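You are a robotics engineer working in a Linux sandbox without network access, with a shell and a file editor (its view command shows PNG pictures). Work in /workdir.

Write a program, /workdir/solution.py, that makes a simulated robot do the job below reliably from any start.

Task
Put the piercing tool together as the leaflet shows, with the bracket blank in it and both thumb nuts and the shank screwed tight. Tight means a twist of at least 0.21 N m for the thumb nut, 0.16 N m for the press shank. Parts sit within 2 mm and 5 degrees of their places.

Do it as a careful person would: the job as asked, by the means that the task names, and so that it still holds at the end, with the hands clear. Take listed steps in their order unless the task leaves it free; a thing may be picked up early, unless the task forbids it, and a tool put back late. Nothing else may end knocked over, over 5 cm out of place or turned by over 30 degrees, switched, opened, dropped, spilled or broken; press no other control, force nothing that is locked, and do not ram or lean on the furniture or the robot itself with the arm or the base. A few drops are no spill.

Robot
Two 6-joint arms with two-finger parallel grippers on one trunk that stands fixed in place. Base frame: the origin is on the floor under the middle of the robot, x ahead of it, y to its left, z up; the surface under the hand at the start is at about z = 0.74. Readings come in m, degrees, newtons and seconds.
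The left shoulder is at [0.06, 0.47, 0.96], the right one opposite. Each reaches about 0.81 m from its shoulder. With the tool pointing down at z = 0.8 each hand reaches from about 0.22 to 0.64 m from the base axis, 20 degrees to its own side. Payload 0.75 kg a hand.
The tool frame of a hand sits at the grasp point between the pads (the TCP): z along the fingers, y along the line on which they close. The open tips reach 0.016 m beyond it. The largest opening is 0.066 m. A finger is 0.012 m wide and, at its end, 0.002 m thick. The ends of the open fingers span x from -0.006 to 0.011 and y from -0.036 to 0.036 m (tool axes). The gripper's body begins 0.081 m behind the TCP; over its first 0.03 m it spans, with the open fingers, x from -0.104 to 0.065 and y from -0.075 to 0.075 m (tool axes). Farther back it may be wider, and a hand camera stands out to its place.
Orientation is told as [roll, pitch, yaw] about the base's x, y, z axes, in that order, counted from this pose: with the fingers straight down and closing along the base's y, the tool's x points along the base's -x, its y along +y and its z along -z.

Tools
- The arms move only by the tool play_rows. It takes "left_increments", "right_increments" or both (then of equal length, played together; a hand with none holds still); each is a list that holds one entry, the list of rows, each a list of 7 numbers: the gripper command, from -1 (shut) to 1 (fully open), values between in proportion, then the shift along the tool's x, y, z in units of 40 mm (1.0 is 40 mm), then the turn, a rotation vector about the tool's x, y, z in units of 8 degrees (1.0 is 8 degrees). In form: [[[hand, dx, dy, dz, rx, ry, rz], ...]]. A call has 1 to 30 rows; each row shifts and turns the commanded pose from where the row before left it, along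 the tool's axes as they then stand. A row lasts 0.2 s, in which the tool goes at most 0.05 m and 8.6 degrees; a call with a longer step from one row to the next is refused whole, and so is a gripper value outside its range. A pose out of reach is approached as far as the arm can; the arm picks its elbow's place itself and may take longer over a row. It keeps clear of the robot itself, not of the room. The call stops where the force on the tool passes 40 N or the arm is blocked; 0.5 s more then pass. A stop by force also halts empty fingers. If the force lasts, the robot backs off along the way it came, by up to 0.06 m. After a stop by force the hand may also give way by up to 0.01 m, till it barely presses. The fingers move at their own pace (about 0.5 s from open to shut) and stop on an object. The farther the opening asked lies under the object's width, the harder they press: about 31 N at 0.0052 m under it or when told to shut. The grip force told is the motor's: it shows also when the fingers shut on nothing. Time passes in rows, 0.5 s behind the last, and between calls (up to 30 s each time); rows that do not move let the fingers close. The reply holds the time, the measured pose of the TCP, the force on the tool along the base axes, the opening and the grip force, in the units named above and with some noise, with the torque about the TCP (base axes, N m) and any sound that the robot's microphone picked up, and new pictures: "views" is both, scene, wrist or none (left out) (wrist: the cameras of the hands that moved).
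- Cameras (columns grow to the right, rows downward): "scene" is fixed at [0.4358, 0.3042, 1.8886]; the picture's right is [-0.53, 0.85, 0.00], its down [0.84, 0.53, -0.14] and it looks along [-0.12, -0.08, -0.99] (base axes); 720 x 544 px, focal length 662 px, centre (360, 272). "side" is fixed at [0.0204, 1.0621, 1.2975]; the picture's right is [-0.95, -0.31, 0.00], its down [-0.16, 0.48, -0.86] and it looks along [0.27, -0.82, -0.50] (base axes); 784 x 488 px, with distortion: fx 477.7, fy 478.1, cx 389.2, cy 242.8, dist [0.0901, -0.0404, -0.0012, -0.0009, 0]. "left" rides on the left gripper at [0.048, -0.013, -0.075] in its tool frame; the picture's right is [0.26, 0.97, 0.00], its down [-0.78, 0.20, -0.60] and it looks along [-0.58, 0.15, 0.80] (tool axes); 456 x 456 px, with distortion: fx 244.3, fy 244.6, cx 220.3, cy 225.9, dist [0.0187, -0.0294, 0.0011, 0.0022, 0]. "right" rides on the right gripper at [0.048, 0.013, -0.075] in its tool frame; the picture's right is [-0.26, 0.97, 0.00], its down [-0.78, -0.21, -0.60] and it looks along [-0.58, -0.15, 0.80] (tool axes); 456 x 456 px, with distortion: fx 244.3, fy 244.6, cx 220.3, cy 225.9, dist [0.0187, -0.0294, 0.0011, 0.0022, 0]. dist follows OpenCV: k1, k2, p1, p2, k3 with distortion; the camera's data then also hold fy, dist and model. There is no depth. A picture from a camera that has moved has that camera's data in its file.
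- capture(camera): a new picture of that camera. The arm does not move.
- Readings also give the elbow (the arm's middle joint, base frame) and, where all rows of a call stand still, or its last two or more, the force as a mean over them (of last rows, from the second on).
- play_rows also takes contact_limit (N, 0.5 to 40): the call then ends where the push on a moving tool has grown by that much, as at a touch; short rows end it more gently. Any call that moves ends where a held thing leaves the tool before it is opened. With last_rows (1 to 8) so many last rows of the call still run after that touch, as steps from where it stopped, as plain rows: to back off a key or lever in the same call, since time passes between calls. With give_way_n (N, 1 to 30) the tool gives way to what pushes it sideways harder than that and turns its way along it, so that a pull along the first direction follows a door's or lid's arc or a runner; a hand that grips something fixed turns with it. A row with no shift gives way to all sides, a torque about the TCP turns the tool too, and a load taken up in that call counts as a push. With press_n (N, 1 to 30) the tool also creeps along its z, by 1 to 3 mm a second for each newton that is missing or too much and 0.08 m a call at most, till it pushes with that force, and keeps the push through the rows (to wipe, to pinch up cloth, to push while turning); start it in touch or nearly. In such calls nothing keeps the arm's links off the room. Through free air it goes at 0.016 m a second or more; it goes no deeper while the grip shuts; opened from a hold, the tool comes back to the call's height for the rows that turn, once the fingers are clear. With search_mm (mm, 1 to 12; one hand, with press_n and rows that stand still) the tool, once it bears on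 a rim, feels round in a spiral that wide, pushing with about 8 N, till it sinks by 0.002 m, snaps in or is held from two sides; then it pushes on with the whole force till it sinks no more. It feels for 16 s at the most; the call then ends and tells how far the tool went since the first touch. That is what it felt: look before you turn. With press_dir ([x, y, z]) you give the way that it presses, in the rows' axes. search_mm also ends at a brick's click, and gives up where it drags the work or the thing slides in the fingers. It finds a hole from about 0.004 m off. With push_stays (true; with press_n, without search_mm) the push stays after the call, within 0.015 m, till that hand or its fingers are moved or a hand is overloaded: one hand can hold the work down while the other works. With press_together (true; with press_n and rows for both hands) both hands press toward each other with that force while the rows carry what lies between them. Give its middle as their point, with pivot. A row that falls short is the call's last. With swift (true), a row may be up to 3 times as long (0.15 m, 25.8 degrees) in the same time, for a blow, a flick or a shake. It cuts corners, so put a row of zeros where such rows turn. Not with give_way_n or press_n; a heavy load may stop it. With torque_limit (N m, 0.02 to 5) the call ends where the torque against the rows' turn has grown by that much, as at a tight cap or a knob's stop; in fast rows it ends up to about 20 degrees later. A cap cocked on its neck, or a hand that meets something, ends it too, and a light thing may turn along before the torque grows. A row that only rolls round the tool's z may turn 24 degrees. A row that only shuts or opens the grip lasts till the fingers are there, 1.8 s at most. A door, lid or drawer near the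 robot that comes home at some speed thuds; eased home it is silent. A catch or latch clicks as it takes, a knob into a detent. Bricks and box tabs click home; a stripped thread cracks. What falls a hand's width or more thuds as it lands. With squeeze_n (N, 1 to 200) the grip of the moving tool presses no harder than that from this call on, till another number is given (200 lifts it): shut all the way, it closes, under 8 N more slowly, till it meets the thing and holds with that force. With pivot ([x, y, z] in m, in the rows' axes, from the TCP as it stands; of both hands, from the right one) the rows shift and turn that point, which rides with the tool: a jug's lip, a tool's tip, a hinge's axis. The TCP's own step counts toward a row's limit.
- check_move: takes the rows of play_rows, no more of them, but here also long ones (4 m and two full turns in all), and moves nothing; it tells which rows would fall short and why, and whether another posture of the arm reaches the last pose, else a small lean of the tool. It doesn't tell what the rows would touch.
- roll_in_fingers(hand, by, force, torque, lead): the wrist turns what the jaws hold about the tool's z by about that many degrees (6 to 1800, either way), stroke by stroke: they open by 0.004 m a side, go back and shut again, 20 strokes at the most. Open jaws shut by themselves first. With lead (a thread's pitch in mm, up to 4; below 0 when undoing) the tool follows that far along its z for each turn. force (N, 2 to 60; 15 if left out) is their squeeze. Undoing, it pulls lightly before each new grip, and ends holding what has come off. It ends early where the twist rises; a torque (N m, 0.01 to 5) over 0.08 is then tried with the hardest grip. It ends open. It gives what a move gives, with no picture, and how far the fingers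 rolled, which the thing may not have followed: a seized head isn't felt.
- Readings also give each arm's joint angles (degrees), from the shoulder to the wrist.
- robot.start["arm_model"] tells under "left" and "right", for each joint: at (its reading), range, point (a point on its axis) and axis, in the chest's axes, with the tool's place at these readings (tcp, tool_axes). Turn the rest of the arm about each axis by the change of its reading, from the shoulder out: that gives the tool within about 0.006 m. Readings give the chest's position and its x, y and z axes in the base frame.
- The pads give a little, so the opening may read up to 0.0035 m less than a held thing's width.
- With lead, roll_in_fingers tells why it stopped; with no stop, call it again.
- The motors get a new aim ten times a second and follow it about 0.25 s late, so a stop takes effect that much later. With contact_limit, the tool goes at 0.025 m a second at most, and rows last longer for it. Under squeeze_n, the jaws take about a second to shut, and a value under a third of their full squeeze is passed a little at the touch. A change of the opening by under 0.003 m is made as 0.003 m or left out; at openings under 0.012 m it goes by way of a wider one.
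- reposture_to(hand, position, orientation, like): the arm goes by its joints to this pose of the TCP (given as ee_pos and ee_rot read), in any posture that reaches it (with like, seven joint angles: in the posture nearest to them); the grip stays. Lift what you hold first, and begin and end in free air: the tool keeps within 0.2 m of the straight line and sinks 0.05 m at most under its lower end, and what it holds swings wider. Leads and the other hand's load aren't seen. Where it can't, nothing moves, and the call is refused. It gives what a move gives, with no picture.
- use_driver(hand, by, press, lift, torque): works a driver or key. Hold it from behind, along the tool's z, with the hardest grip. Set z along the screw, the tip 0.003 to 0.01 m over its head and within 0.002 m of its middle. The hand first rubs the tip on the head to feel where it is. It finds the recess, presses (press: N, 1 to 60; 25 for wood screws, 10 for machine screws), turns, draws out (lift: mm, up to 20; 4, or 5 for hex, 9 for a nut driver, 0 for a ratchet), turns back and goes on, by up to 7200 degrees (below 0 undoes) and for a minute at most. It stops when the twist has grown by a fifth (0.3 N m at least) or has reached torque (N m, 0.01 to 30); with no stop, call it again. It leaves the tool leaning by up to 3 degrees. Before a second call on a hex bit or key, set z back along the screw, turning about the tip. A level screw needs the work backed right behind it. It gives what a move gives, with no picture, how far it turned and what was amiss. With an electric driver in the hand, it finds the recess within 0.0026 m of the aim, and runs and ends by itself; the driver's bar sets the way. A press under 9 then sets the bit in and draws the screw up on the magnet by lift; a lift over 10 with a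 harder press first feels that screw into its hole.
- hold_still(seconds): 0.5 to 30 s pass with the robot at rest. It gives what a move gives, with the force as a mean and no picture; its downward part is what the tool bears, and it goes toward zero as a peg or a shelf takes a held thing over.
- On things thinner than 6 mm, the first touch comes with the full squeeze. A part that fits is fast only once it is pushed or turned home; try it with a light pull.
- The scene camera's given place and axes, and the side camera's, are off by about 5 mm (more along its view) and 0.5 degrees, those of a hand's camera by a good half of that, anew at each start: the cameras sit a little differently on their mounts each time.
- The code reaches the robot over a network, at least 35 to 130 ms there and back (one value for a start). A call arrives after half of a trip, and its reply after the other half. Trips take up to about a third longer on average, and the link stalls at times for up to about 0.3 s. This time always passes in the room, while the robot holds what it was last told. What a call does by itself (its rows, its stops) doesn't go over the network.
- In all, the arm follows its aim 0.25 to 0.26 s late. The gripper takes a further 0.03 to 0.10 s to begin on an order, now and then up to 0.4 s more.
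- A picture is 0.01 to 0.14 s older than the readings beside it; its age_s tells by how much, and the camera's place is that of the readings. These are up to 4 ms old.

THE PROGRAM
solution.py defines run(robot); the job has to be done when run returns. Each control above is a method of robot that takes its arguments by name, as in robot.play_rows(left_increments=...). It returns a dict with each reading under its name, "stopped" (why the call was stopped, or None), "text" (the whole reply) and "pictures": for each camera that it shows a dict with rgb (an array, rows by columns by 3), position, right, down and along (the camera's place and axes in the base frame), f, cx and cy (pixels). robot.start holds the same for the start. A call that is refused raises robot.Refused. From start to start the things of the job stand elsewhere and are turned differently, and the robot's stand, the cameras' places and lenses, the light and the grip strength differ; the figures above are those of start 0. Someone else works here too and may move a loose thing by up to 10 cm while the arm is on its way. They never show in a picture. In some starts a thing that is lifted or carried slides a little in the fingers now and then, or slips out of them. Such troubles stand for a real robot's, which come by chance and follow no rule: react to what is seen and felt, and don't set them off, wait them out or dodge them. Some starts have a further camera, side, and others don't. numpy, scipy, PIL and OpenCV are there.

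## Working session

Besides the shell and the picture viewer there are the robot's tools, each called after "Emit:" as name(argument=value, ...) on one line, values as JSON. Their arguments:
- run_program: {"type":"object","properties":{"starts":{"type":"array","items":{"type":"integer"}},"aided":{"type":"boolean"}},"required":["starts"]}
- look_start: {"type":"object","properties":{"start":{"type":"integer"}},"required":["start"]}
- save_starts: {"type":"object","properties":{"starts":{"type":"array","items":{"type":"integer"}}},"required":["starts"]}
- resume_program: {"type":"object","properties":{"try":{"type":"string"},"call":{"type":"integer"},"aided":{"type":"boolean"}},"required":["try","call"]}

Start 0 reads:
t: 0.0
left_ee_pos: [0.3425, 0.4378, 1.0506]
left_ee_rot: [0.1, 1.0, 0.1]
left_contact_force: [-0.8, -0.5, -1.1]
left_ft_torque: [-0.01, 0.0, 0.0]
left_opening: 0.066
left_grasp_force: 0.0
left_joint angles: [6.5, -13.4, 0.0, 106.3, 0.0, 88.1, 6.5]
left_elbow: [0.0479, 0.4711, 1.266]
right_ee_pos: [0.2868, 0.0029, 0.998]
right_ee_rot: [-1.2, 0.6, 0.5]
right_contact_force: [-0.5, -0.1, -0.6]
right_ft_torque: [-0.01, -0.01, -0.03]
right_opening: 0.066
right_grasp_force: 0.1
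right_joint angles: [64.3, 37.9, 0.0, 44.9, 0.1, 98.5, 63.8]
right_elbow: [0.16, -0.2619, 1.1599]
chest position: [0.0, -0.0001, 0.9601]
chest axes: [[1.0, 0.0, 0.0], [0.0, 1.0, 0.0], [0.0, 0.0, 1.0]]
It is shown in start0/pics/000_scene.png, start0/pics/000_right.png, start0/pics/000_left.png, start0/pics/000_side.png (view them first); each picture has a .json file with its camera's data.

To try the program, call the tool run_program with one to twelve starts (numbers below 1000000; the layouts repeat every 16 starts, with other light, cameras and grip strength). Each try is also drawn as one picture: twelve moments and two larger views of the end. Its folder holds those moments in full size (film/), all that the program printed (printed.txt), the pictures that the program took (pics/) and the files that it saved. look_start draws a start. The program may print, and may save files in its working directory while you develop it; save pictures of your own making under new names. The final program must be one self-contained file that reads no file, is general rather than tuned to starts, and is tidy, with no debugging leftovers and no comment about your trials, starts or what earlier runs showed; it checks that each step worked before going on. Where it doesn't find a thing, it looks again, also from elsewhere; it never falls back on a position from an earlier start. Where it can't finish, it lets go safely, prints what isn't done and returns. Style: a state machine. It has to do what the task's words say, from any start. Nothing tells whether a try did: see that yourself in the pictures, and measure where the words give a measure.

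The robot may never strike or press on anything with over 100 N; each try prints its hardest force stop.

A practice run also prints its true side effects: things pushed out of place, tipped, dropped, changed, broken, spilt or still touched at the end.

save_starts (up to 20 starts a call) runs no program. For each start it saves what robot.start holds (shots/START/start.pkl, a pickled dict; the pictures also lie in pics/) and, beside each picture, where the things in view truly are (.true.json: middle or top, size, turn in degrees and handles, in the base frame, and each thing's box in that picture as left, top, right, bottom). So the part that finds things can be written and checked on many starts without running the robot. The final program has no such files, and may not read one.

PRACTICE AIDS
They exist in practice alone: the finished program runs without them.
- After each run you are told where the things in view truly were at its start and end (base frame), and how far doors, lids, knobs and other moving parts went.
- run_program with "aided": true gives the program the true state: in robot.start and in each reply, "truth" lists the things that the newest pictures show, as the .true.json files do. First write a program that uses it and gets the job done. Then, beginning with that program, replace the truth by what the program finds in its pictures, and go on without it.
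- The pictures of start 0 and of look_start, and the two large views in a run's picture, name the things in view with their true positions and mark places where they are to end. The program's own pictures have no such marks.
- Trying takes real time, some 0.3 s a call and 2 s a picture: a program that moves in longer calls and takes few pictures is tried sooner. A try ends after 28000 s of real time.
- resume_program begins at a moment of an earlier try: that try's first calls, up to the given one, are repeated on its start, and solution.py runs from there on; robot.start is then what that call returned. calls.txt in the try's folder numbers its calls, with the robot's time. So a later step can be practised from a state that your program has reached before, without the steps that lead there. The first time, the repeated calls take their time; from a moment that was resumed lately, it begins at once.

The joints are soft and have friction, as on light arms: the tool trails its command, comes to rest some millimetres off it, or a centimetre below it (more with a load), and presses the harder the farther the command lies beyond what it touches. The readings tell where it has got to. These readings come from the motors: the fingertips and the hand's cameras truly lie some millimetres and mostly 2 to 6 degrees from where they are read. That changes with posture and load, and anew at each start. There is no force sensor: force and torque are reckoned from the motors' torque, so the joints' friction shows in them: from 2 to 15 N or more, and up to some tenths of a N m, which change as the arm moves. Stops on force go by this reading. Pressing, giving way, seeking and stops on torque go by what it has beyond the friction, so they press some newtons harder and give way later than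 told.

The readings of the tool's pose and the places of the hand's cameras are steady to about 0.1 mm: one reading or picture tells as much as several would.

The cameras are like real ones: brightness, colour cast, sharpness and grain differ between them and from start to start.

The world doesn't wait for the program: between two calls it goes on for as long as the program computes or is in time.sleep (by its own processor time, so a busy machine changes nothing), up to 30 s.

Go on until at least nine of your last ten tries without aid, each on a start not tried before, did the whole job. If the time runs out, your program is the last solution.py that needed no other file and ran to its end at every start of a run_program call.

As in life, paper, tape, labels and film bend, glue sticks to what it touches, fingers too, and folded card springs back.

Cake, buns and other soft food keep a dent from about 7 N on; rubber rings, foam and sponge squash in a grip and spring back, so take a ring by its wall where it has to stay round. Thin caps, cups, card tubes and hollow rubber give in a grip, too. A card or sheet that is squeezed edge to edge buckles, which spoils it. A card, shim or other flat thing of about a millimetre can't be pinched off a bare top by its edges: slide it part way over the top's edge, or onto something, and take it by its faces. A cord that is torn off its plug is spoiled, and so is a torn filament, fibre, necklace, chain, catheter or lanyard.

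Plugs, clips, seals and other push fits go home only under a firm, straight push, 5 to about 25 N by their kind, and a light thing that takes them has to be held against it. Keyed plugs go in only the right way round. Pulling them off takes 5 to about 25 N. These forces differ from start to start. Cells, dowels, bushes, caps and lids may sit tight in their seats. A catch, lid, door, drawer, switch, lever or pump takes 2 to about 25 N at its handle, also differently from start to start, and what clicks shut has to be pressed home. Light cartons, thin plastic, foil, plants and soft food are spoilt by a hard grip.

```bash
cd /workdir; ls -laR . | head -100; for f in start0/pics/*.json; do echo $f; cat $f; echo; done
```

```text
.:
total 16
drwxr-xr-x  4 agent agent 4096 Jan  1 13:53 .
drwxr-xr-x 22 root  root  4096 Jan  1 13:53 ..
drwxr-xr-x  2 agent agent 4096 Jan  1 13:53 pics
drwxr-xr-x  3 agent agent 4096 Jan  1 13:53 start0

./pics:
total 8
drwxr-xr-x 2 agent agent 4096 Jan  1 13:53 .
drwxr-xr-x 4 agent agent 4096 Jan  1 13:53 ..

./start0:
total 12
drwxr-xr-x 3 agent agent 4096 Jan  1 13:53 .
drwxr-xr-x 4 agent agent 4096 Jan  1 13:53 ..
drwxr-xr-x 2 agent agent 4096 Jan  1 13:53 pics

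./start0/pics:
total 1788
drwxr-xr-x 2 agent agent   4096 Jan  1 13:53 .
drwxr-xr-x 3 agent agent   4096 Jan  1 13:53 ..
-rw-r--r-- 1 agent agent    274 Jan  1  1970 000_left.json
-rw-r--r-- 1 agent agent 309456 Jan  1  1970 000_left.png
-rw-r--r-- 1 agent agent    278 Jan  1  1970 000_right.json
-rw-r--r-- 1 agent agent 335240 Jan  1  1970 000_right.png
-rw-r--r-- 1 agent agent    197 Jan  1  1970 000_scene.json
-rw-r--r-- 1 agent agent 628956 Jan  1  1970 000_scene.png
-rw-r--r-- 1 agent agent    276 Jan  1  1970 000_side.json
-rw-r--r-- 1 agent agent 524818 Jan  1  1970 000_side.png
start0/pics/000_left.json
{"position": [0.295, 0.4247, 1.1261], "right": [-0.2576, 0.9662, 0.0058], "down": [0.786, 0.2061, 0.5828], "along": [0.5619, 0.1548, -0.8125], "f": 244.3, "cx": 220.3, "cy": 225.9, "fy": 244.6, "dist": [0.0187, -0.0294, 0.0011, 0.0022, 0], "model": "radial", "age_s": 0.021}
start0/pics/000_right.json
{"position": [0.2393, 0.0168, 1.0731], "right": [0.2469, 0.9687, -0.0235], "down": [0.7842, -0.1855, 0.5921], "along": [0.5692, -0.1647, -0.8055], "f": 244.3, "cx": 220.3, "cy": 225.9, "fy": 244.6, "dist": [0.0187, -0.0294, 0.0011, 0.0022, 0], "model": "radial", "age_s": 0.037}
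start0/pics/000_scene.json
{"position": [0.4358, 0.3042, 1.8886], "right": [-0.5322, 0.8466, 0.0], "down": [0.8377, 0.5266, -0.1447], "along": [-0.1225, -0.077, -0.9895], "f": 661.6, "cx": 360.0, "cy": 272.0, "age_s": 0.042}
start0/pics/000_side.json
{"position": [0.0204, 1.0621, 1.2975], "right": [-0.95, -0.3124, 0.0], "down": [-0.1567, 0.4766, -0.865], "along": [0.2702, -0.8217, -0.5017], "f": 477.7, "cx": 389.2, "cy": 242.8, "fy": 478.1, "dist": [0.0901, -0.0404, -0.0012, -0.0009, 0], "model": "radial", "age_s": 0.021}
```

View /workdir/start0/pics/000_scene.png

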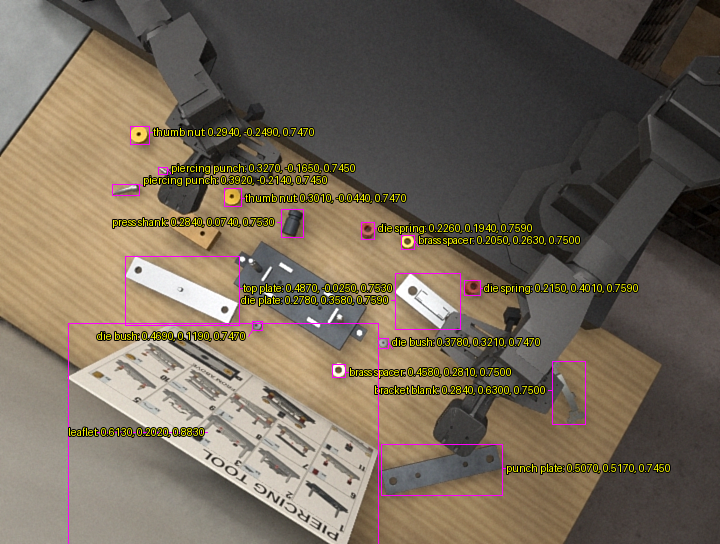

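View /workdir/start0/pics/000_right.png

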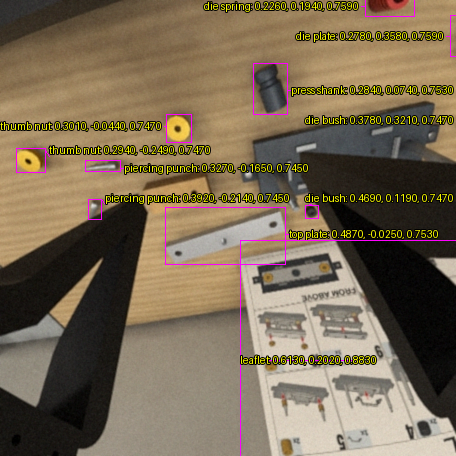

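View /workdir/start0/pics/000_left.png

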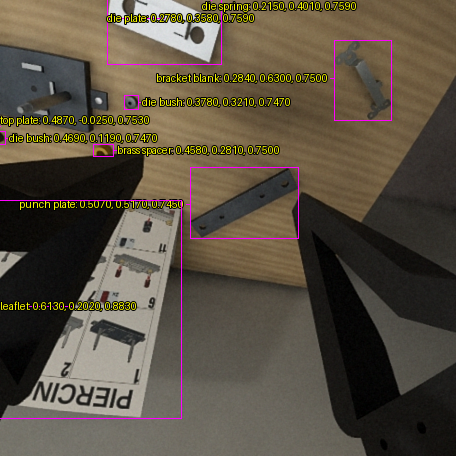

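View /workdir/start0/pics/000_side.png

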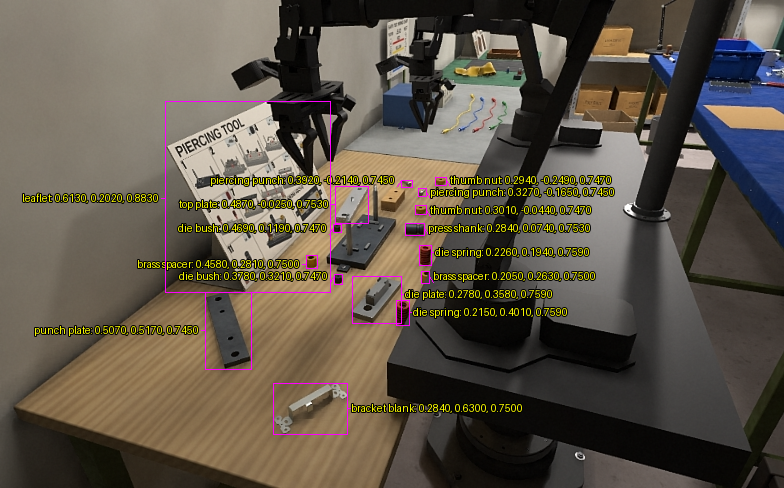

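Emit:
save_starts(starts=[0,1,2,3,4,5,6,7,8,9,10,11,12,13,14,15])

```text
shots/0: start.pkl, pics/000_scene.true.json, pics/000_right.true.json, pics/000_left.true.json, pics/000_side.true.json
shots/1: start.pkl, pics/000_scene.true.json, pics/000_right.true.json, pics/000_left.true.json, pics/000_side.true.json
shots/2: start.pkl, pics/000_scene.true.json, pics/000_right.true.json, pics/000_left.true.json, pics/000_side.true.json
shots/3: start.pkl, pics/000_scene.true.json, pics/000_right.true.json, pics/000_left.true.json, pics/000_side.true.json
shots/4: start.pkl, pics/000_scene.true.json, pics/000_right.true.json, pics/000_left.true.json, pics/000_side.true.json
shots/5: start.pkl, pics/000_scene.true.json, pics/000_right.true.json, pics/000_left.true.json, pics/000_side.true.json
shots/6: start.pkl, pics/000_scene.true.json, pics/000_right.true.json, pics/000_left.true.json, pics/000_side.true.json
shots/7: start.pkl, pics/000_scene.true.json, pics/000_right.true.json, pics/000_left.true.json, pics/000_side.true.json
shots/8: start.pkl, pics/000_scene.true.json, pics/000_right.true.json, pics/000_left.true.json, pics/000_side.true.json
shots/9: start.pkl, pics/000_scene.true.json, pics/000_right.true.json, pics/000_left.true.json, pics/000_side.true.json
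shots/10: start.pkl, pics/000_scene.true.json, pics/000_right.true.json, pics/000_left.true.json, pics/000_side.true.json
shots/11: start.pkl, pics/000_scene.true.json, pics/000_right.true.json, pics/000_left.true.json, pics/000_side.true.json
shots/12: start.pkl, pics/000_scene.true.json, pics/000_right.true.json, pics/000_left.true.json, pics/000_side.true.json
shots/13: start.pkl, pics/000_scene.true.json, pics/000_right.true.json, pics/000_left.true.json, pics/000_side.true.json
shots/14: start.pkl, pics/000_scene.true.json, pics/000_right.true.json, pics/000_left.true.json, pics/000_side.true.json
shots/15: start.pkl, pics/000_scene.true.json, pics/000_right.true.json, pics/000_left.true.json, pics/000_side.true.json
```

```bash
cd /workdir; nproc; free -g; python3 -V; python3 -c "import numpy, scipy, cv2, PIL; print(numpy.__version__, scipy.__version__, cv2.__version__, PIL.__version__)"; pip list 2>/dev/null | head -80
```

```text
2
               total        used        free      shared  buff/cache   available
Mem:               3           0           3           0           0           3
Swap:              0           0           0
Python 3.13.15
2.3.5 1.16.1 4.12.0 12.3.0
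```

```bash
cd /workdir; ls -la shots/0 shots/0/pics; cat shots/0/pics/000_scene.true.json; python3 -c "
import pickle
d=pickle.load(open('shots/0/start.pkl','rb'))
for k,v in d.items():
    if k=='pictures':
        for c,p in v.items(): print(c,{a:(b if a!='rgb' else b.shape) for a,b in p.items()})
    else: print(k,v)
"
```

```text
shots/0:
total 3504
drwxr-xr-x  3 agent agent    4096 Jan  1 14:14 .
drwxr-xr-x 18 agent agent    4096 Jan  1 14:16 ..
drwxr-xr-x  2 agent agent    4096 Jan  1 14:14 pics
-rw-r--r--  1 agent agent 3575755 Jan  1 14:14 start.pkl

shots/0/pics:
total 1796
drwxr-xr-x 2 agent agent   4096 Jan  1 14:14 .
drwxr-xr-x 3 agent agent   4096 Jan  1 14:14 ..
-rw-r--r-- 1 agent agent    274 Jan  1  1970 000_left.json
-rw-r--r-- 1 agent agent 310949 Jan  1  1970 000_left.png
-rw-r--r-- 1 agent agent   2544 Jan  1  1970 000_left.true.json
-rw-r--r-- 1 agent agent    278 Jan  1  1970 000_right.json
-rw-r--r-- 1 agent agent 331444 Jan  1  1970 000_right.png
-rw-r--r-- 1 agent agent   2600 Jan  1  1970 000_right.true.json
-rw-r--r-- 1 agent agent    197 Jan  1  1970 000_scene.json
-rw-r--r-- 1 agent agent 631500 Jan  1  1970 000_scene.png
-rw-r--r-- 1 agent agent   2752 Jan  1  1970 000_scene.true.json
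-rw-r--r-- 1 agent agent    276 Jan  1  1970 000_side.json
-rw-r--r-- 1 agent agent 517535 Jan  1  1970 000_side.png
-rw-r--r-- 1 agent agent   2753 Jan  1  1970 000_side.true.json
{"time_s": 0.0, "things": [{"name": "die plate", "centre": [0.278, 0.358, 0.759], "size": [0.128, 0.044, 0.038], "yaw": -97.0, "tilt": 0, "foot_top_z": [0.74, 0.777], "box": [395, 273, 460, 329]}, {"name": "bracket blank", "centre": [0.284, 0.63, 0.75], "size": [0.106, 0.033, 0.02], "yaw": 57.0, "tilt": 0, "foot_top_z": [0.74, 0.76], "box": [552, 361, 585, 424]}, {"name": "punch plate", "centre": [0.507, 0.517, 0.745], "size": [0.2, 0.04, 0.01], "yaw": 135.0, "tilt": 0, "foot_top_z": [0.74, 0.75], "box": [381, 444, 502, 495]}, {"name": "top plate", "centre": [0.487, -0.025, 0.753], "size": [0.2, 0.04, 0.026], "yaw": 98.0, "tilt": 0, "foot_top_z": [0.74, 0.765], "box": [125, 256, 239, 325]}, {"name": "die bush", "centre": [0.469, 0.119, 0.747], "size": [0.016, 0.016, 0.014], "yaw": 13.0, "tilt": 0, "foot_top_z": [0.74, 0.754], "box": [252, 321, 262, 330]}, {"name": "brass spacer", "centre": [0.205, 0.263, 0.75], "size": [0.022, 0.022, 0.02], "yaw": -64.0, "tilt": 0, "foot_top_z": [0.74, 0.76], "box": [401, 235, 414, 249]}, {"name": "die spring", "centre": [0.226, 0.194, 0.759], "size": [0.023, 0.023, 0.038], "yaw": -12.0, "tilt": 0, "foot_top_z": [0.74, 0.778], "box": [361, 222, 374, 239]}, {"name": "piercing punch", "centre": [0.392, -0.214, 0.745], "size": [0.014, 0.014, 0.048], "yaw": -134.0, "tilt": 84, "foot_top_z": [0.736, 0.755], "box": [112, 184, 139, 195]}, {"name": "die bush", "centre": [0.378, 0.321, 0.747], "size": [0.016, 0.016, 0.014], "yaw": 148.0, "tilt": 0, "foot_top_z": [0.74, 0.754], "box": [378, 338, 388, 348]}, {"name": "brass spacer", "centre": [0.458, 0.281, 0.75], "size":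 [0.022, 0.022, 0.02], "yaw": 44.0, "tilt": 0, "foot_top_z": [0.74, 0.76], "box": [332, 364, 345, 377]}, {"name": "die spring", "centre": [0.215, 0.401, 0.759], "size": [0.023, 0.023, 0.038], "yaw": -71.0, "tilt": 0, "foot_top_z": [0.74, 0.778], "box": [464, 280, 480, 295]}, {"name": "piercing punch", "centre": [0.327, -0.165, 0.745], "size": [0.014, 0.014, 0.048], "yaw": 175.0, "tilt": 84, "foot_top_z": [0.735, 0.755], "box": [158, 167, 167, 174]}, {"name": "thumb nut", "centre": [0.301, -0.044, 0.747], "size": [0.03, 0.03, 0.015], "yaw": 138.0, "tilt": 0, "foot_top_z": [0.74, 0.755], "box": [224, 188, 241, 206]}, {"name": "thumb nut", "centre": [0.294, -0.249, 0.747], "size": [0.03, 0.03, 0.015], "yaw": -115.0, "tilt": 0, "foot_top_z": [0.74, 0.755], "box": [130, 126, 149, 144]}, {"name": "press shank", "centre": [0.284, 0.074, 0.753], "size": [0.027, 0.027, 0.044], "yaw": 13.0, "tilt": 90, "foot_top_z": [0.74, 0.767], "box": [281, 209, 303, 237]}, {"name": "leaflet", "centre": [0.613, 0.202, 0.883], "size": [0.42, 0.145, 0.287], "yaw": -89.0, "tilt": 0, "foot_top_z": [0.74, 1.027], "box": [68, 323, 378, 544]}]}stopped None
text t: 0.0
left_ee_pos: [0.3425, 0.4378, 1.0506]
left_ee_rot: [0.1, 1.0, 0.1]
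left_contact_force: [-0.8, -0.5, -1.1]
left_ft_torque: [-0.01, 0.0, 0.0]
left_opening: 0.066
left_grasp_force: 0.0
left_joint angles: [6.5, -13.4, 0.0, 106.3, 0.0, 88.1, 6.5]
left_elbow: [0.0479, 0.4711, 1.266]
right_ee_pos: [0.2868, 0.0029, 0.998]
right_ee_rot: [-1.2, 0.6, 0.5]
right_contact_force: [-0.5, -0.1, -0.6]
right_ft_torque: [-0.01, -0.01, -0.03]
right_opening: 0.066
right_grasp_force: 0.1
right_joint angles: [64.3, 37.9, 0.0, 44.9, 0.1, 98.5, 63.8]
right_elbow: [0.16, -0.2619, 1.1599]
chest position: [0.0, -0.0001, 0.9601]
chest axes: [[1.0, 0.0, 0.0], [0.0, 1.0, 0.0], [0.0, 0.0, 1.0]]
t 0.0
left_ee_pos [0.3425, 0.4378, 1.0506]
left_ee_rot [0.1, 1.0, 0.1]
left_contact_force [-0.8, -0.5, -1.1]
left_ft_torque [-0.01, 0.0, 0.0]
left_opening 0.066
left_grasp_force 0.0
left_joint angles [6.5, -13.4, 0.0, 106.3, 0.0, 88.1, 6.5]
left_elbow [0.0479, 0.4711, 1.266]
right_ee_pos [0.2868, 0.0029, 0.998]
right_ee_rot [-1.2, 0.6, 0.5]
right_contact_force [-0.5, -0.1, -0.6]
right_ft_torque [-0.01, -0.01, -0.03]
right_opening 0.066
right_grasp_force 0.1
right_joint angles [64.3, 37.9, 0.0, 44.9, 0.1, 98.5, 63.8]
right_elbow [0.16, -0.2619, 1.1599]
chest position [0.0, -0.0001, 0.9601]
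chest axes [[1.0, 0.0, 0.0], [0.0, 1.0, 0.0], [0.0, 0.0, 1.0]]
scene {'position': array([0.4358, 0.3042, 1.8886]), 'right': array([-0.5322,  0.8466,  0.    ]), 'down': array([ 0.8377,  0.5266, -0.1447]), 'along': array([-0.1225, -0.077 , -0.9895]), 'f': 661.6, 'cx': 360.0, 'cy': 272.0, 'age_s': 0.042, 'rgb': (544, 720, 3)}
right {'position': array([0.2393, 0.0168, 1.0731]), 'right': array([ 0.2469,  0.9687, -0.0235]), 'down': array([ 0.7842, -0.1855,  0.5921]), 'along': array([ 0.5692, -0.1647, -0.8055]), 'f': 244.3, 'cx': 220.3, 'cy': 225.9, 'fy': 244.6, 'dist': array([ 0.0187, -0.0294,  0.0011,  0.0022,  0.    ]), 'model': 'radial', 'age_s': 0.037, 'rgb': (456, 456, 3)}
left {'position': array([0.295 , 0.4247, 1.1261]), 'right': array([-0.2576,  0.9662,  0.0058]), 'down': array([0.786 , 0.2061, 0.5828]), 'along': array([ 0.5619,  0.1548, -0.8125]), 'f': 244.3, 'cx': 220.3, 'cy': 225.9, 'fy': 244.6, 'dist': array([ 0.0187, -0.0294,  0.0011,  0.0022,  0.    ]), 'model': 'radial', 'age_s': 0.021, 'rgb': (456, 456, 3)}
side {'position': array([0.0204, 1.0621, 1.2975]), 'right': array([-0.95  , -0.3124,  0.    ]), 'down': array([-0.1567,  0.4766, -0.865 ]), 'along': array([ 0.2702, -0.8217, -0.5017]), 'f': 477.7, 'cx': 389.2, 'cy': 242.8, 'fy': 478.1, 'dist': array([ 0.0901, -0.0404, -0.0012, -0.0009,  0.    ]), 'model': 'radial', 'age_s': 0.021, 'rgb': (488, 784, 3)}
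arm_model {'left': {'at': [6.5, -13.4, 0.0, 106.34, -0.01, 88.13, 6.52], 'range': [[-175.0, 175.0], [-104.0, 70.0], [0.0, 0.0], [2.0, 178.0], [-175.0, 175.0], [-105.0, 126.0], [-175.0, 175.0]], 'point': [[0.06, 0.47, -0.048], [0.06, 0.47, 0.0], [0.06, 0.47, 0.0], [0.0485, 0.4713, 0.3056], [0.2469, 0.4487, 0.2954], [0.3462, 0.4374, 0.2902], [0.3442, 0.4376, 0.1855]], 'axis': [[0.0, 0.0, -1.0], [0.1133, 0.9936, 0.0], [0.0, 0.0, 0.0], [0.1133, 0.9936, 0.0], [-0.9923, 0.1131, 0.0514], [0.1133, 0.9936, 0.0002], [0.0186, -0.0023, 0.9998]], 'slides': [False, False, False, False, False, False, False], 'tcp': [0.3425, 0.4378, 0.0905], 'tool_axes': [[-0.9998, -0.0011, 0.0178], [-0.001, 1.0, 0.0023], [-0.0178, 0.0023, -0.9998]]}, 'right': {'at': [64.34, 37.9, 0.0, 44.91, 0.11, 98.54, 63.81], 'range': [[-175.0, 175.0], [-104.0, 70.0], [0.0, 0.0], [2.0, 178.0], [-175.0, 175.0], [-105.0, 126.0], [-175.0, 175.0]], 'point': [[0.06, -0.47, -0.0481], [0.06, -0.47, 0.0], [0.06, -0.47, 0.0], [0.1602, -0.2615, 0.2001], [0.2461, -0.0827, 0.2252], [0.2891, 0.0067, 0.2377], [0.2878, 0.0046, 0.133]], 'axis': [[0.0, 0.0, 1.0], [-0.9013, 0.4331, 0.0], [0.0, 0.0, 0.0], [-0.9013, 0.4331, 0.0], [0.4297, 0.8943, 0.1252], [-0.9014, 0.4329, 0.0018], [-0.0118, -0.0204, -0.9997]], 'slides': [False, False, False, False, False, False, False], 'tcp': [0.2868, 0.0027, 0.038], 'tool_axes': [[-0.9999, -0.0085, 0.0112], [-0.0087, 0.9998, -0.0203], [-0.011, -0.0204, -0.9997]]}}
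```

View /workdir/shots/0/pics/000_scene.png

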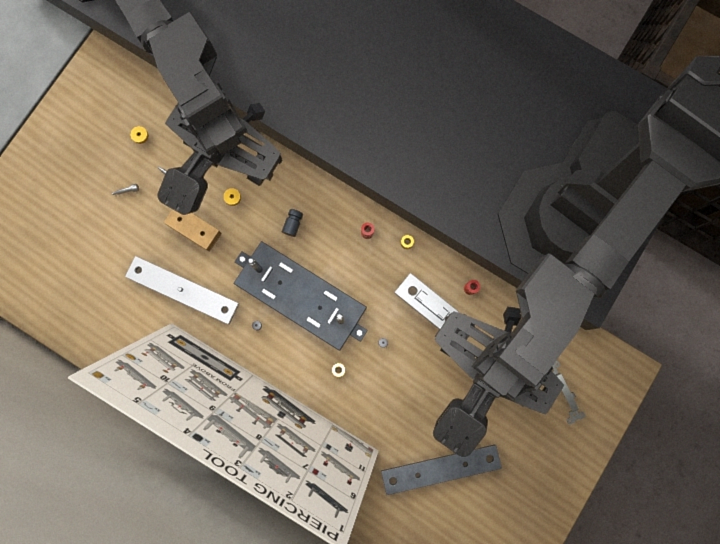

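```bash
cd /workdir; mkdir -p v; cat > mont.py <<'E'
import sys, cv2, numpy as np
def mont(paths, cols, out, scale=1.0):
    ims=[cv2.imread(p) if isinstance(p,str) else p for p in paths]
    ims=[cv2.resize(i,None,fx=scale,fy=scale,interpolation=cv2.INTER_AREA if scale<1 else cv2.INTER_CUBIC) for i in ims]
    h=max(i.shape[0] for i in ims); w=max(i.shape[1] for i in ims)
    rows=(len(ims)+cols-1)//cols
    M=np.zeros((rows*h,cols*w,3),np.uint8)
    for k,i in enumerate(ims):
        M[(k//cols)*h:(k//cols)*h+i.shape[0],(k%cols)*w:(k%cols)*w+i.shape[1]]=i
    cv2.imwrite(out,M)
if __name__=='__main__':
    mont(sys.argv[4:],int(sys.argv[2]),sys.argv[1],float(sys.argv[3]))
E
python3 mont.py v/a.png 2 1 shots/{1,2,3,4}/pics/000_scene.png
python3 mont.py v/b.png 3 0.8 shots/{5,6,7,8,9,10}/pics/000_scene.png
python3 mont.py v/c.png 3 0.8 shots/{11,12,13,14,15}/pics/000_scene.png
```

```text
(no output)
```

View /workdir/v/a.png

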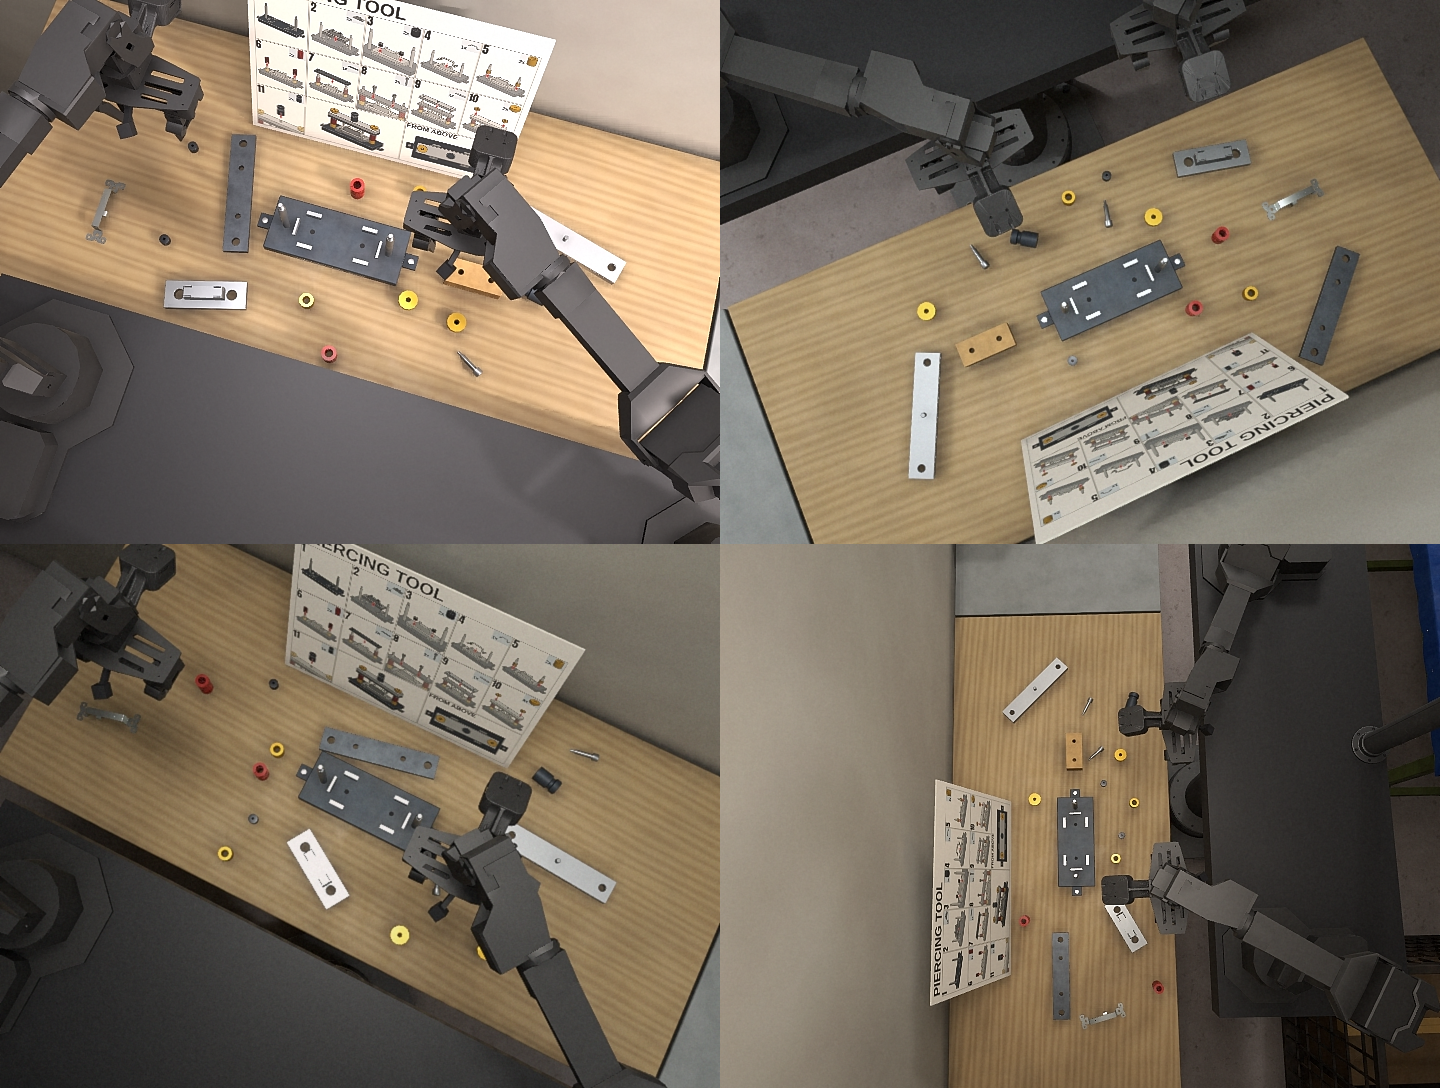

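View /workdir/v/b.png

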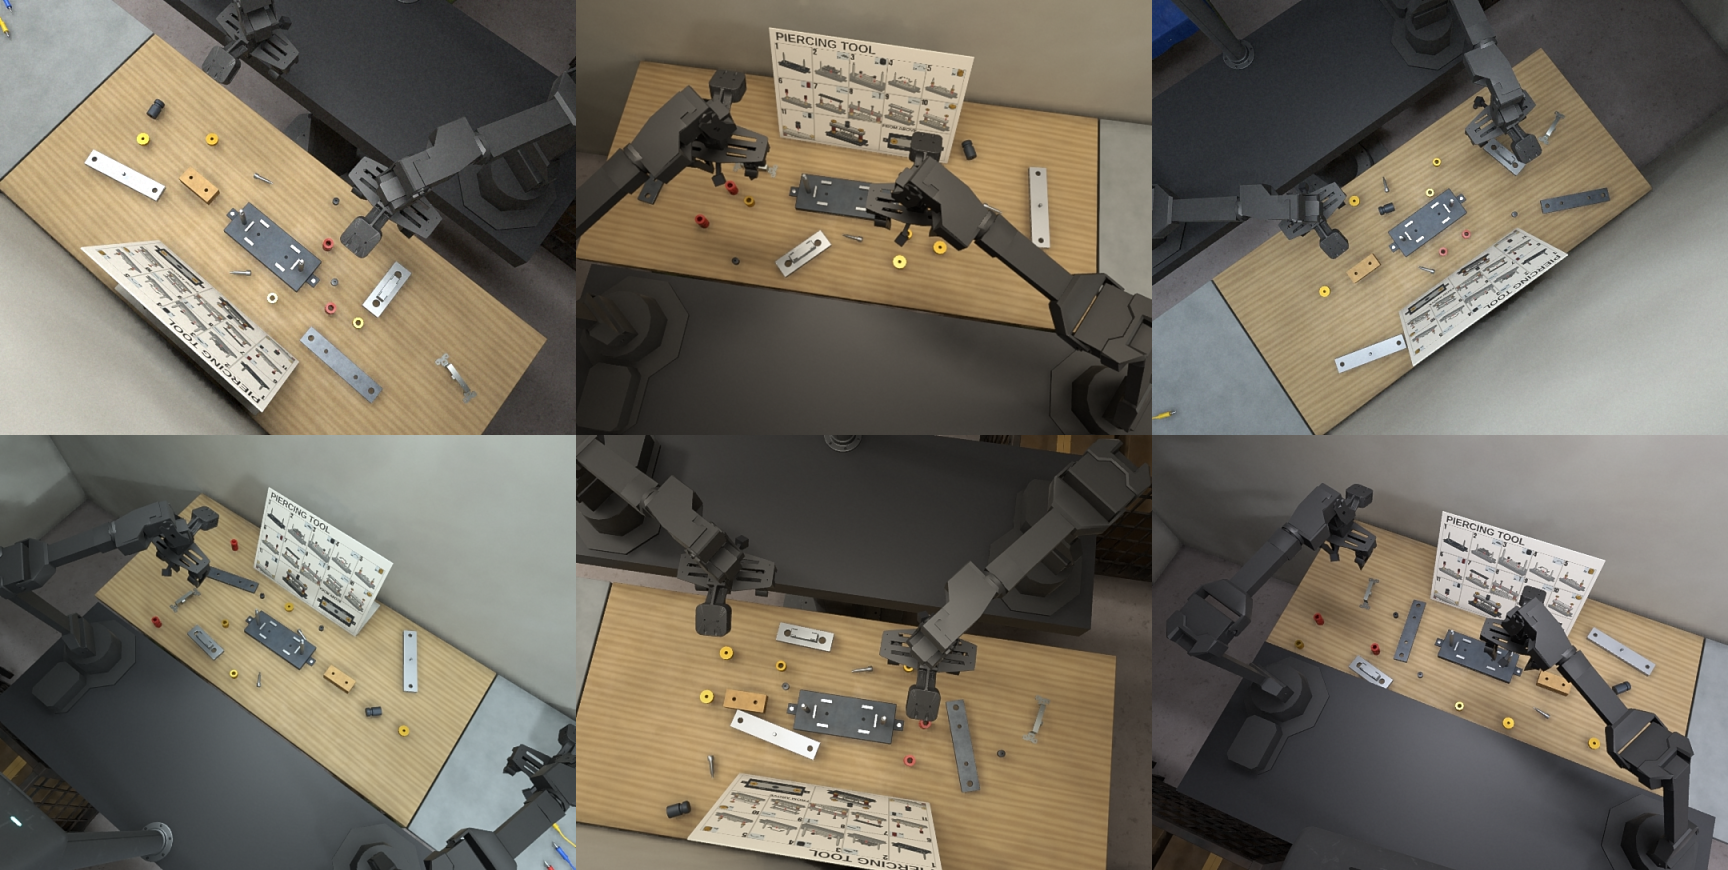

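View /workdir/v/c.png

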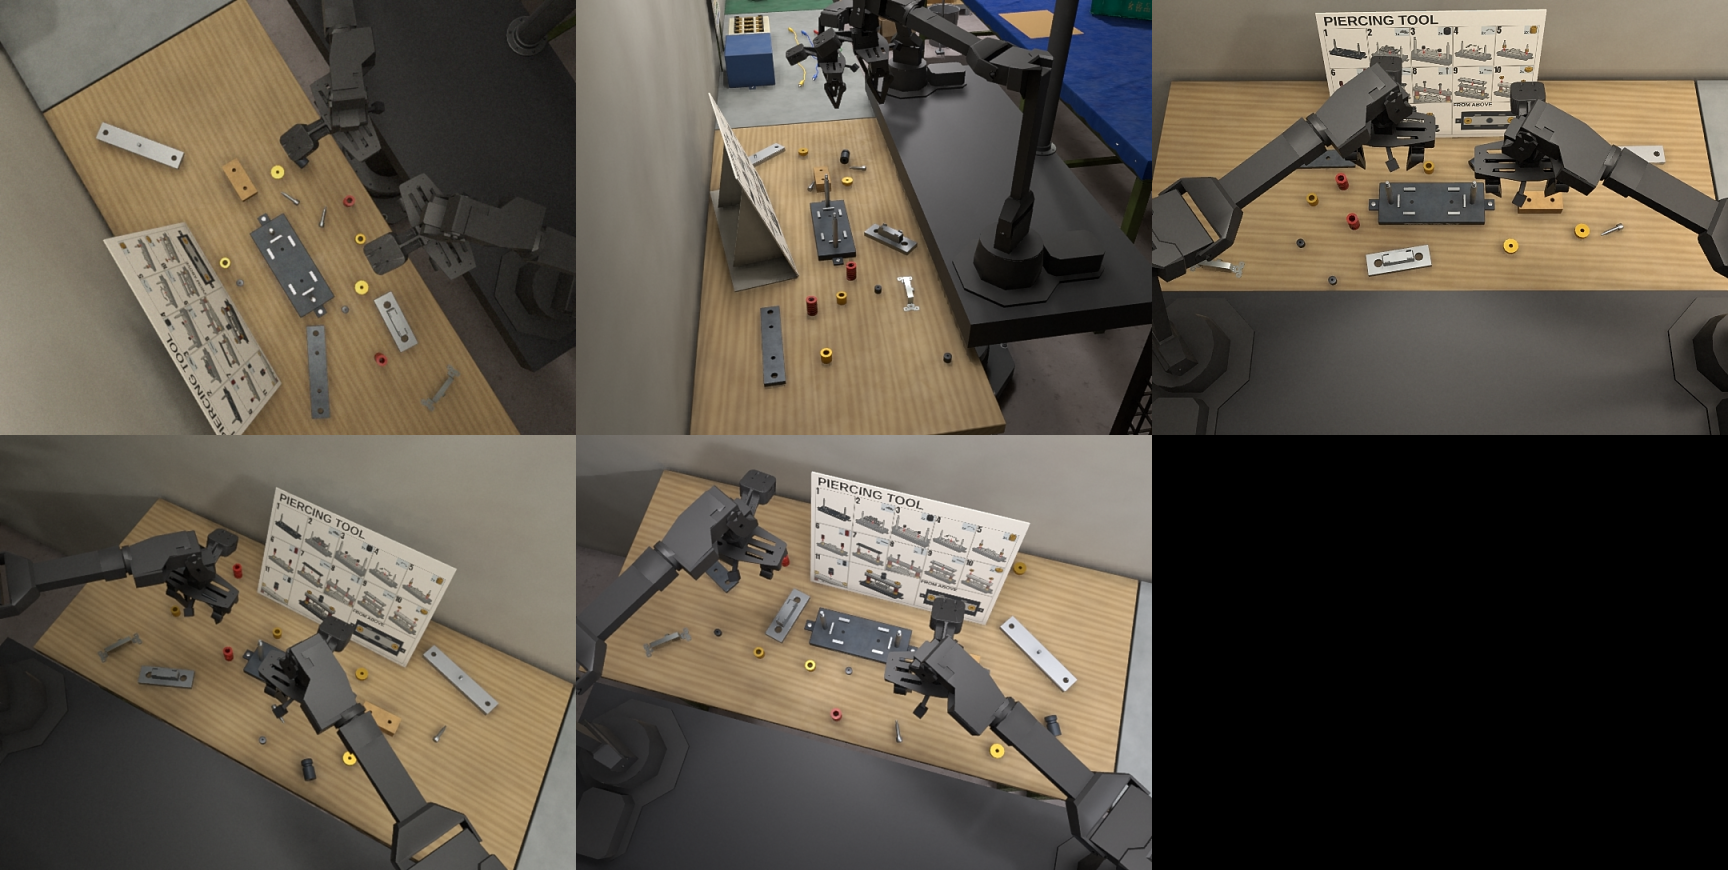

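```bash
cd /workdir; python3 -c "
import json,glob,pickle,collections
allp=collections.defaultdict(list)
for s in range(16):
    T={}
    for f in glob.glob(f'shots/{s}/pics/*.true.json'):
        for t in json.load(open(f))['things']:
            T[(t['name'],tuple(t['centre']))]=t
    d=pickle.load(open(f'shots/{s}/start.pkl','rb'))
    print(s,len(T),list(d['pictures']),d['left_ee_pos'],d['right_ee_pos'],d['chest position'],d['pictures']['scene']['position'],d['pictures']['scene']['f'],d['pictures']['left']['f'],d['pictures']['left']['rgb'].shape, d['arm_model']['left']['point'][1])
    for k,t in T.items(): allp[t['name']].append((s,*t['centre'],t['yaw'],t['tilt'],tuple(t['size'])))
import numpy as np
for n,l in allp.items():
    a=np.array([x[1:6] for x in l])
    print(n,len(l),a.min(0),a.max(0),set(x[6] for x in l))
for n in ['leaflet','die plate','punch plate','top plate','bracket blank']: print(n,[(x[1],x[2],x[4]) for x in allp[n]])
"; cat shots/0/pics/000_right.true.json | head -c 600
```

```text
0 16 ['scene', 'right', 'left', 'side'] [0.3425, 0.4378, 1.0506] [0.2868, 0.0029, 0.998] [0.0, -0.0001, 0.9601] [0.4358 0.3042 1.8886] 661.6 244.3 (456, 456, 3) [0.06, 0.47, 0.0]
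1 16 ['scene', 'right', 'left', 'side'] [0.3833, 0.3753, 1.0614] [0.3501, -0.0262, 0.9972] [0.0001, -0.0001, 0.9599] [0.0784 0.031  1.8983] 747.3 244.3 (456, 456, 3) [0.06, 0.47, 0.0]
2 15 ['scene', 'right', 'left', 'side'] [0.3109, 0.17, 1.0574] [0.3351, -0.1085, 0.9993] [0.0001, -0.0001, 0.9601] [ 0.6334 -0.1004  1.8806] 677.6 244.3 (456, 456, 3) [0.06, 0.47, 0.0]
3 16 ['scene', 'right', 'left', 'side'] [0.3988, 0.4022, 1.0817] [0.3482, -0.0509, 1.0243] [0.0001, 0.0001, 0.9599] [0.2428 0.0367 1.9012] 695.2 244.3 (456, 456, 3) [0.06, 0.47, 0.0]
4 16 ['scene', 'right', 'left', 'side'] [0.3178, 0.3117, 1.0411] [0.2866, 0.0139, 0.9975] [0.0, -0.0001, 0.9599] [0.4652 0.2947 1.9499] 492.6 244.3 (456, 456, 3) [0.06, 0.47, 0.0]
5 16 ['scene', 'right', 'left', 'side'] [0.3688, 0.3125, 1.0808] [0.2868, -0.0267, 1.0714] [-0.0002, 0.0001, 0.9599] [0.6619 0.345  1.9356] 663.3 244.3 (456, 456, 3) [0.06, 0.47, 0.0]
6 16 ['scene', 'right', 'left', 'side'] [0.3254, 0.2638, 1.1084] [0.2836, -0.0525, 1.0731] [0.0001, 0.0001, 0.96] [ 0.0068 -0.0175  1.9097] 646.7 244.3 (456, 456, 3) [0.06, 0.47, 0.0]
7 16 ['scene', 'right', 'left', 'side'] [0.4311, 0.3895, 1.0443] [0.3497, -0.0348, 0.9975] [0.0, 0.0001, 0.96] [0.604  0.1106 1.9786] 530.8 244.3 (456, 456, 3) [0.06, 0.47, 0.0]
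8 15 ['scene', 'right', 'left', 'side'] [0.3135, 0.2767, 1.1149] [0.3979, -0.5987, 0.9916] [-0.0001, -0.0001, 0.9599] [ 0.0163 -0.2453  1.954 ] 523.8 244.3 (456, 456, 3) [0.06, 0.47, 0.0]
9 16 ['scene', 'right', 'left', 'side'] [0.3457, 0.2357, 1.0312] [0.2718, -0.0987, 1.054] [0.0001, -0.0001, 0.96] [0.5417 0.1591 1.9347] 657.2 244.3 (456, 456, 3) [0.06, 0.47, 0.0]
10 16 ['scene', 'right', 'left', 'side'] [0.3724, 0.396, 1.0723] [0.2865, -0.0241, 1.038] [0.0002, -0.0002, 0.96] [-0.0843 -0.015   1.9357] 551.3 244.3 (456, 456, 3) [0.06, 0.47, 0.0]
11 15 ['scene', 'right', 'left', 'side'] [0.2819, 0.215, 1.1208] [0.2873, 0.001, 1.026] [-0.0, -0.0, 0.96] [0.4997 0.1536 1.9893] 684.7 244.3 (456, 456, 3) [0.06, 0.47, 0.0]
12 16 ['scene', 'right', 'left', 'side'] [0.2904, 0.2035, 1.1304] [0.3443, -0.072, 0.9982] [0.0, -0.0001, 0.9598] [0.49   1.3392 1.6487] 747.3 244.3 (456, 456, 3) [0.06, 0.47, 0.0]
13 16 ['scene', 'right', 'left', 'side'] [0.3336, 0.117, 1.0427] [0.2748, -0.0896, 1.0655] [-0.0001, 0.0, 0.96] [-0.0983  0.0402  1.9002] 747.3 244.3 (456, 456, 3) [0.06, 0.47, 0.0]
14 16 ['scene', 'right', 'left', 'side'] [0.378, 0.1779, 0.9994] [0.2719, -0.0976, 1.0691] [0.0, 0.0003, 0.96] [-0.0033 -0.2076  1.8851] 645.5 244.3 (456, 456, 3) [0.06, 0.47, 0.0]
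15 16 ['scene', 'right', 'left', 'side'] [0.4205, 0.3029, 1.0521] [0.2823, -0.0568, 1.0524] [-0.0001, -0.0, 0.9601] [8.5900e-02 1.7000e-03 1.8926e+00] 657.9 244.3 (456, 456, 3) [0.06, 0.47, 0.0]
die plate 16 [ 2.22e-01 -1.60e-02  7.59e-01 -1.79e+02  0.00e+00] [  0.459   0.454   0.759 105.      0.   ] {(0.128, 0.044, 0.038)}
bracket blank 16 [   0.247    0.333    0.75  -178.       0.   ] [  0.517   0.646   0.75  168.      0.   ] {(0.106, 0.033, 0.02)}
punch plate 16 [ 3.89e-01  1.28e-01  7.45e-01 -1.74e+02  0.00e+00] [  0.704   0.558   0.745 135.      0.   ] {(0.2, 0.04, 0.01)}
top plate 16 [   0.48    -0.355    0.753 -175.       0.   ] [ 6.91e-01 -2.50e-02  7.53e-01  1.28e+02  0.00e+00] {(0.2, 0.04, 0.026)}
die bush 32 [ 2.14e-01 -1.02e-01  7.47e-01 -1.77e+02  0.00e+00] [  0.616   0.601   0.747 179.      0.   ] {(0.016, 0.016, 0.014)}
brass spacer 32 [ 2.05e-01 -5.70e-02  7.50e-01 -1.76e+02  0.00e+00] [  0.633   0.56    0.75  153.      0.   ] {(0.022, 0.022, 0.02)}
die spring 32 [ 2.06e-01  1.00e-01  7.59e-01 -1.69e+02  0.00e+00] [  0.624   0.552   0.759 171.      0.   ] {(0.023, 0.023, 0.038)}
piercing punch 32 [   0.25    -0.357    0.745 -169.      84.   ] [6.75e-01 1.39e-01 7.45e-01 1.75e+02 8.40e+01] {(0.014, 0.014, 0.048)}
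thumb nut 32 [   0.23    -0.356    0.747 -177.       0.   ] [  0.696   0.278   0.747 170.      0.   ] {(0.03, 0.03, 0.015)}
press shank 16 [   0.255   -0.35     0.753 -157.      90.   ] [6.85e-01 8.20e-02 7.53e-01 1.33e+02 9.00e+01] {(0.027, 0.027, 0.044)}
leaflet 13 [ 5.86e-01 -1.50e-02  8.83e-01 -9.20e+01  0.00e+00] [  0.719   0.311   0.883 -80.      0.   ] {(0.42, 0.145, 0.287)}
leaflet [(0.613, 0.202, -89.0), (0.614, 0.139, -89.0), (0.664, 0.135, -89.0), (0.719, 0.311, -90.0), (0.714, 0.155, -90.0), (0.64, 0.077, -92.0), (0.719, 0.147, -91.0), (0.664, 0.105, -90.0), (0.586, 0.047, -89.0), (0.586, 0.119, -80.0), (0.616, 0.052, -89.0), (0.666, -0.015, -92.0), (0.613, 0.045, -90.0)]
die plate [(0.278, 0.358, -97.0), (0.242, 0.328, 105.0), (0.396, 0.257, -103.0), (0.301, 0.131, -122.0), (0.368, 0.408, -60.0), (0.394, 0.415, -179.0), (0.286, 0.175, -45.0), (0.459, 0.454, 13.0), (0.289, 0.289, 82.0), (0.267, -0.016, -94.0), (0.222, 0.321, -104.0), (0.354, 0.383, 85.0), (0.249, 0.217, -47.0), (0.262, 0.121, 100.0), (0.29, 0.267, -67.0), (0.445, 0.282, -14.0)]
punch plate [(0.507, 0.517, 135.0), (0.419, 0.331, 14.0), (0.704, 0.329, 135.0), (0.521, 0.128, -78.0), (0.526, 0.524, -90.0), (0.587, 0.437, -91.0), (0.455, 0.558, -10.0), (0.687, 0.543, -115.0), (0.514, 0.378, -75.0), (0.457, 0.372, -163.0), (0.389, 0.271, -174.0), (0.559, 0.385, 62.0), (0.546, 0.506, 91.0), (0.491, 0.32, -89.0), (0.541, 0.346, 78.0), (0.53, 0.516, -120.0)]
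top plate [(0.487, -0.025, 98.0), (0.486, -0.192, 74.0), (0.598, -0.355, -25.0), (0.487, -0.212, -94.0), (0.582, -0.186, 45.0), (0.579, -0.225, 102.0), (0.48, -0.355, -175.0), (0.691, -0.191, 74.0), (0.617, -0.26, 31.0), (0.497, -0.042, -103.0), (0.552, -0.322, -104.0), (0.638, -0.258, 128.0), (0.566, -0.219, 41.0), (0.496, -0.344, 91.0), (0.62, -0.348, 70.0), (0.501, -0.291, -124.0)]
bracket blank [(0.284, 0.63, 57.0), (0.329, 0.532, -178.0), (0.517, 0.356, -88.0), (0.371, 0.57, 103.0), (0.429, 0.62, -165.0), (0.449, 0.646, -106.0), (0.483, 0.333, 89.0), (0.471, 0.624, -68.0), (0.366, 0.445, 168.0), (0.375, 0.532, -13.0), (0.459, 0.438, -172.0), (0.346, 0.558, 20.0), (0.247, 0.405, 86.0), (0.252, 0.488, -98.0), (0.302, 0.414, -30.0), (0.314, 0.532, -51.0)]
{"time_s": 0.0, "things": [{"name": "die plate", "centre": [0.278, 0.358, 0.759], "size": [0.128, 0.044, 0.038], "yaw": -97.0, "tilt": 0, "foot_top_z": [0.74, 0.777], "box": [450, 15, 471, 56]}, {"name": "bracket blank", "centre": [0.284, 0.63, 0.75], "size": [0.106, 0.033, 0.02], "yaw": 57.0, "tilt": 0, "foot_top_z": [0.74, 0.76]}, {"name": "punch plate", "centre": [0.507, 0.517, 0.745], "size": [0.2, 0.04, 0.01], "yaw": 135.0, "tilt": 0, "foot_top_z": [0.74, 0.75]}, {"name": "top plate", "centre": [0.487, -0.025, 0.753], "size": [0.2, 0.04, 0.026], "yaw": 98.0, "tilt": 0, "foot_top_z": [0.74
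```

```bash
cd /workdir; cat > solution.py <<'E'
import numpy as np, os, sys, time
from scipy.spatial.transform import Rotation as Rot
R0=np.diag([-1.,1,-1])
def RR(rpy): return Rot.from_euler('xyz',rpy,degrees=True).as_matrix()@R0
class A:
    def __init__(s,robot,h):
        s.r=robot;s.h=h;s.last=robot.start
        s.p=np.array(s.last[h+'_ee_pos']);s.R=RR(s.last[h+'_ee_rot']);s.g=1
    def go(s,p,rpy,g=None,views='none',**k):
        if g is not None:s.g=g
        p=np.array(p,float);R=RR(rpy)
        rv=Rot.from_matrix(s.R.T@R).as_rotvec()
        n=int(max(1,np.ceil(np.linalg.norm(p-s.p)/0.03),np.ceil(np.degrees(np.linalg.norm(rv))/6)))
        rows=[];Rc=s.R
        for i in range(n):
            rows.append([s.g,*(Rc.T@(p-s.p)/n/0.04),*(np.degrees(rv)/n/8)])
            Rc=Rc@Rot.from_rotvec(rv/n).as_matrix()
        rows=[[float(x) for x in r] for r in rows]
        o=s.r.play_rows(**{s.h+'_increments':[rows]},views=views,**k)
        s.p=p;s.R=R;s.last=o
        print(s.h,'cmd',p,rpy,'->',o[s.h+'_ee_pos'],o[s.h+'_ee_rot'],o[s.h+'_contact_force'],o['stopped'],o['t'])
        return o
def run(robot):
    print(os.getcwd(),os.listdir('.'),os.path.exists('/workdir/mont.py'),os.cpu_count(),[x for x in dir(robot) if x[0]!='_'])
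    print(robot.start.get('truth'))
    L=A(robot,'left');R=A(robot,'right')
    o=R.go([0.3,-0.2,1.0],[0,0,0])
    print(o['text']);print(o.keys())
    for z,x in((0.985,0.585),(0.91,0.55),(0.84,0.51)):
        for y in (0.35,0.25,0.15,0.05):
            o=L.go([x,y,z+0.0],[0,-27,0],views='wrist')
    print(o['text'])
    L.go([0.4,0.2,0.95],[0,0,0],views='both')
    L.go([0.38,0.15,0.88],[0,20,0],views='wrist')
    L.go([0.3,0.36,0.88],[0,20,0],views='wrist')
    L.go([0.3,0.36,0.81],[0,0,0],views='wrist')
    L.go([0.3,0.6,0.81],[0,0,0],views='wrist')
    L.go([0.28,0.63,0.78],[0,0,0],views='wrist')
    L.go([0.5,0.51,0.83],[0,10,0],views='wrist')
    R.go([0.39,-0.214,0.78],[0,0,0],views='wrist')
    R.go([0.37,-0.05,0.82],[0,0,0],views='wrist')
    R.go([0.28,0.07,0.80],[0,0,0],views='wrist')
E
```

```text
(no output)
```

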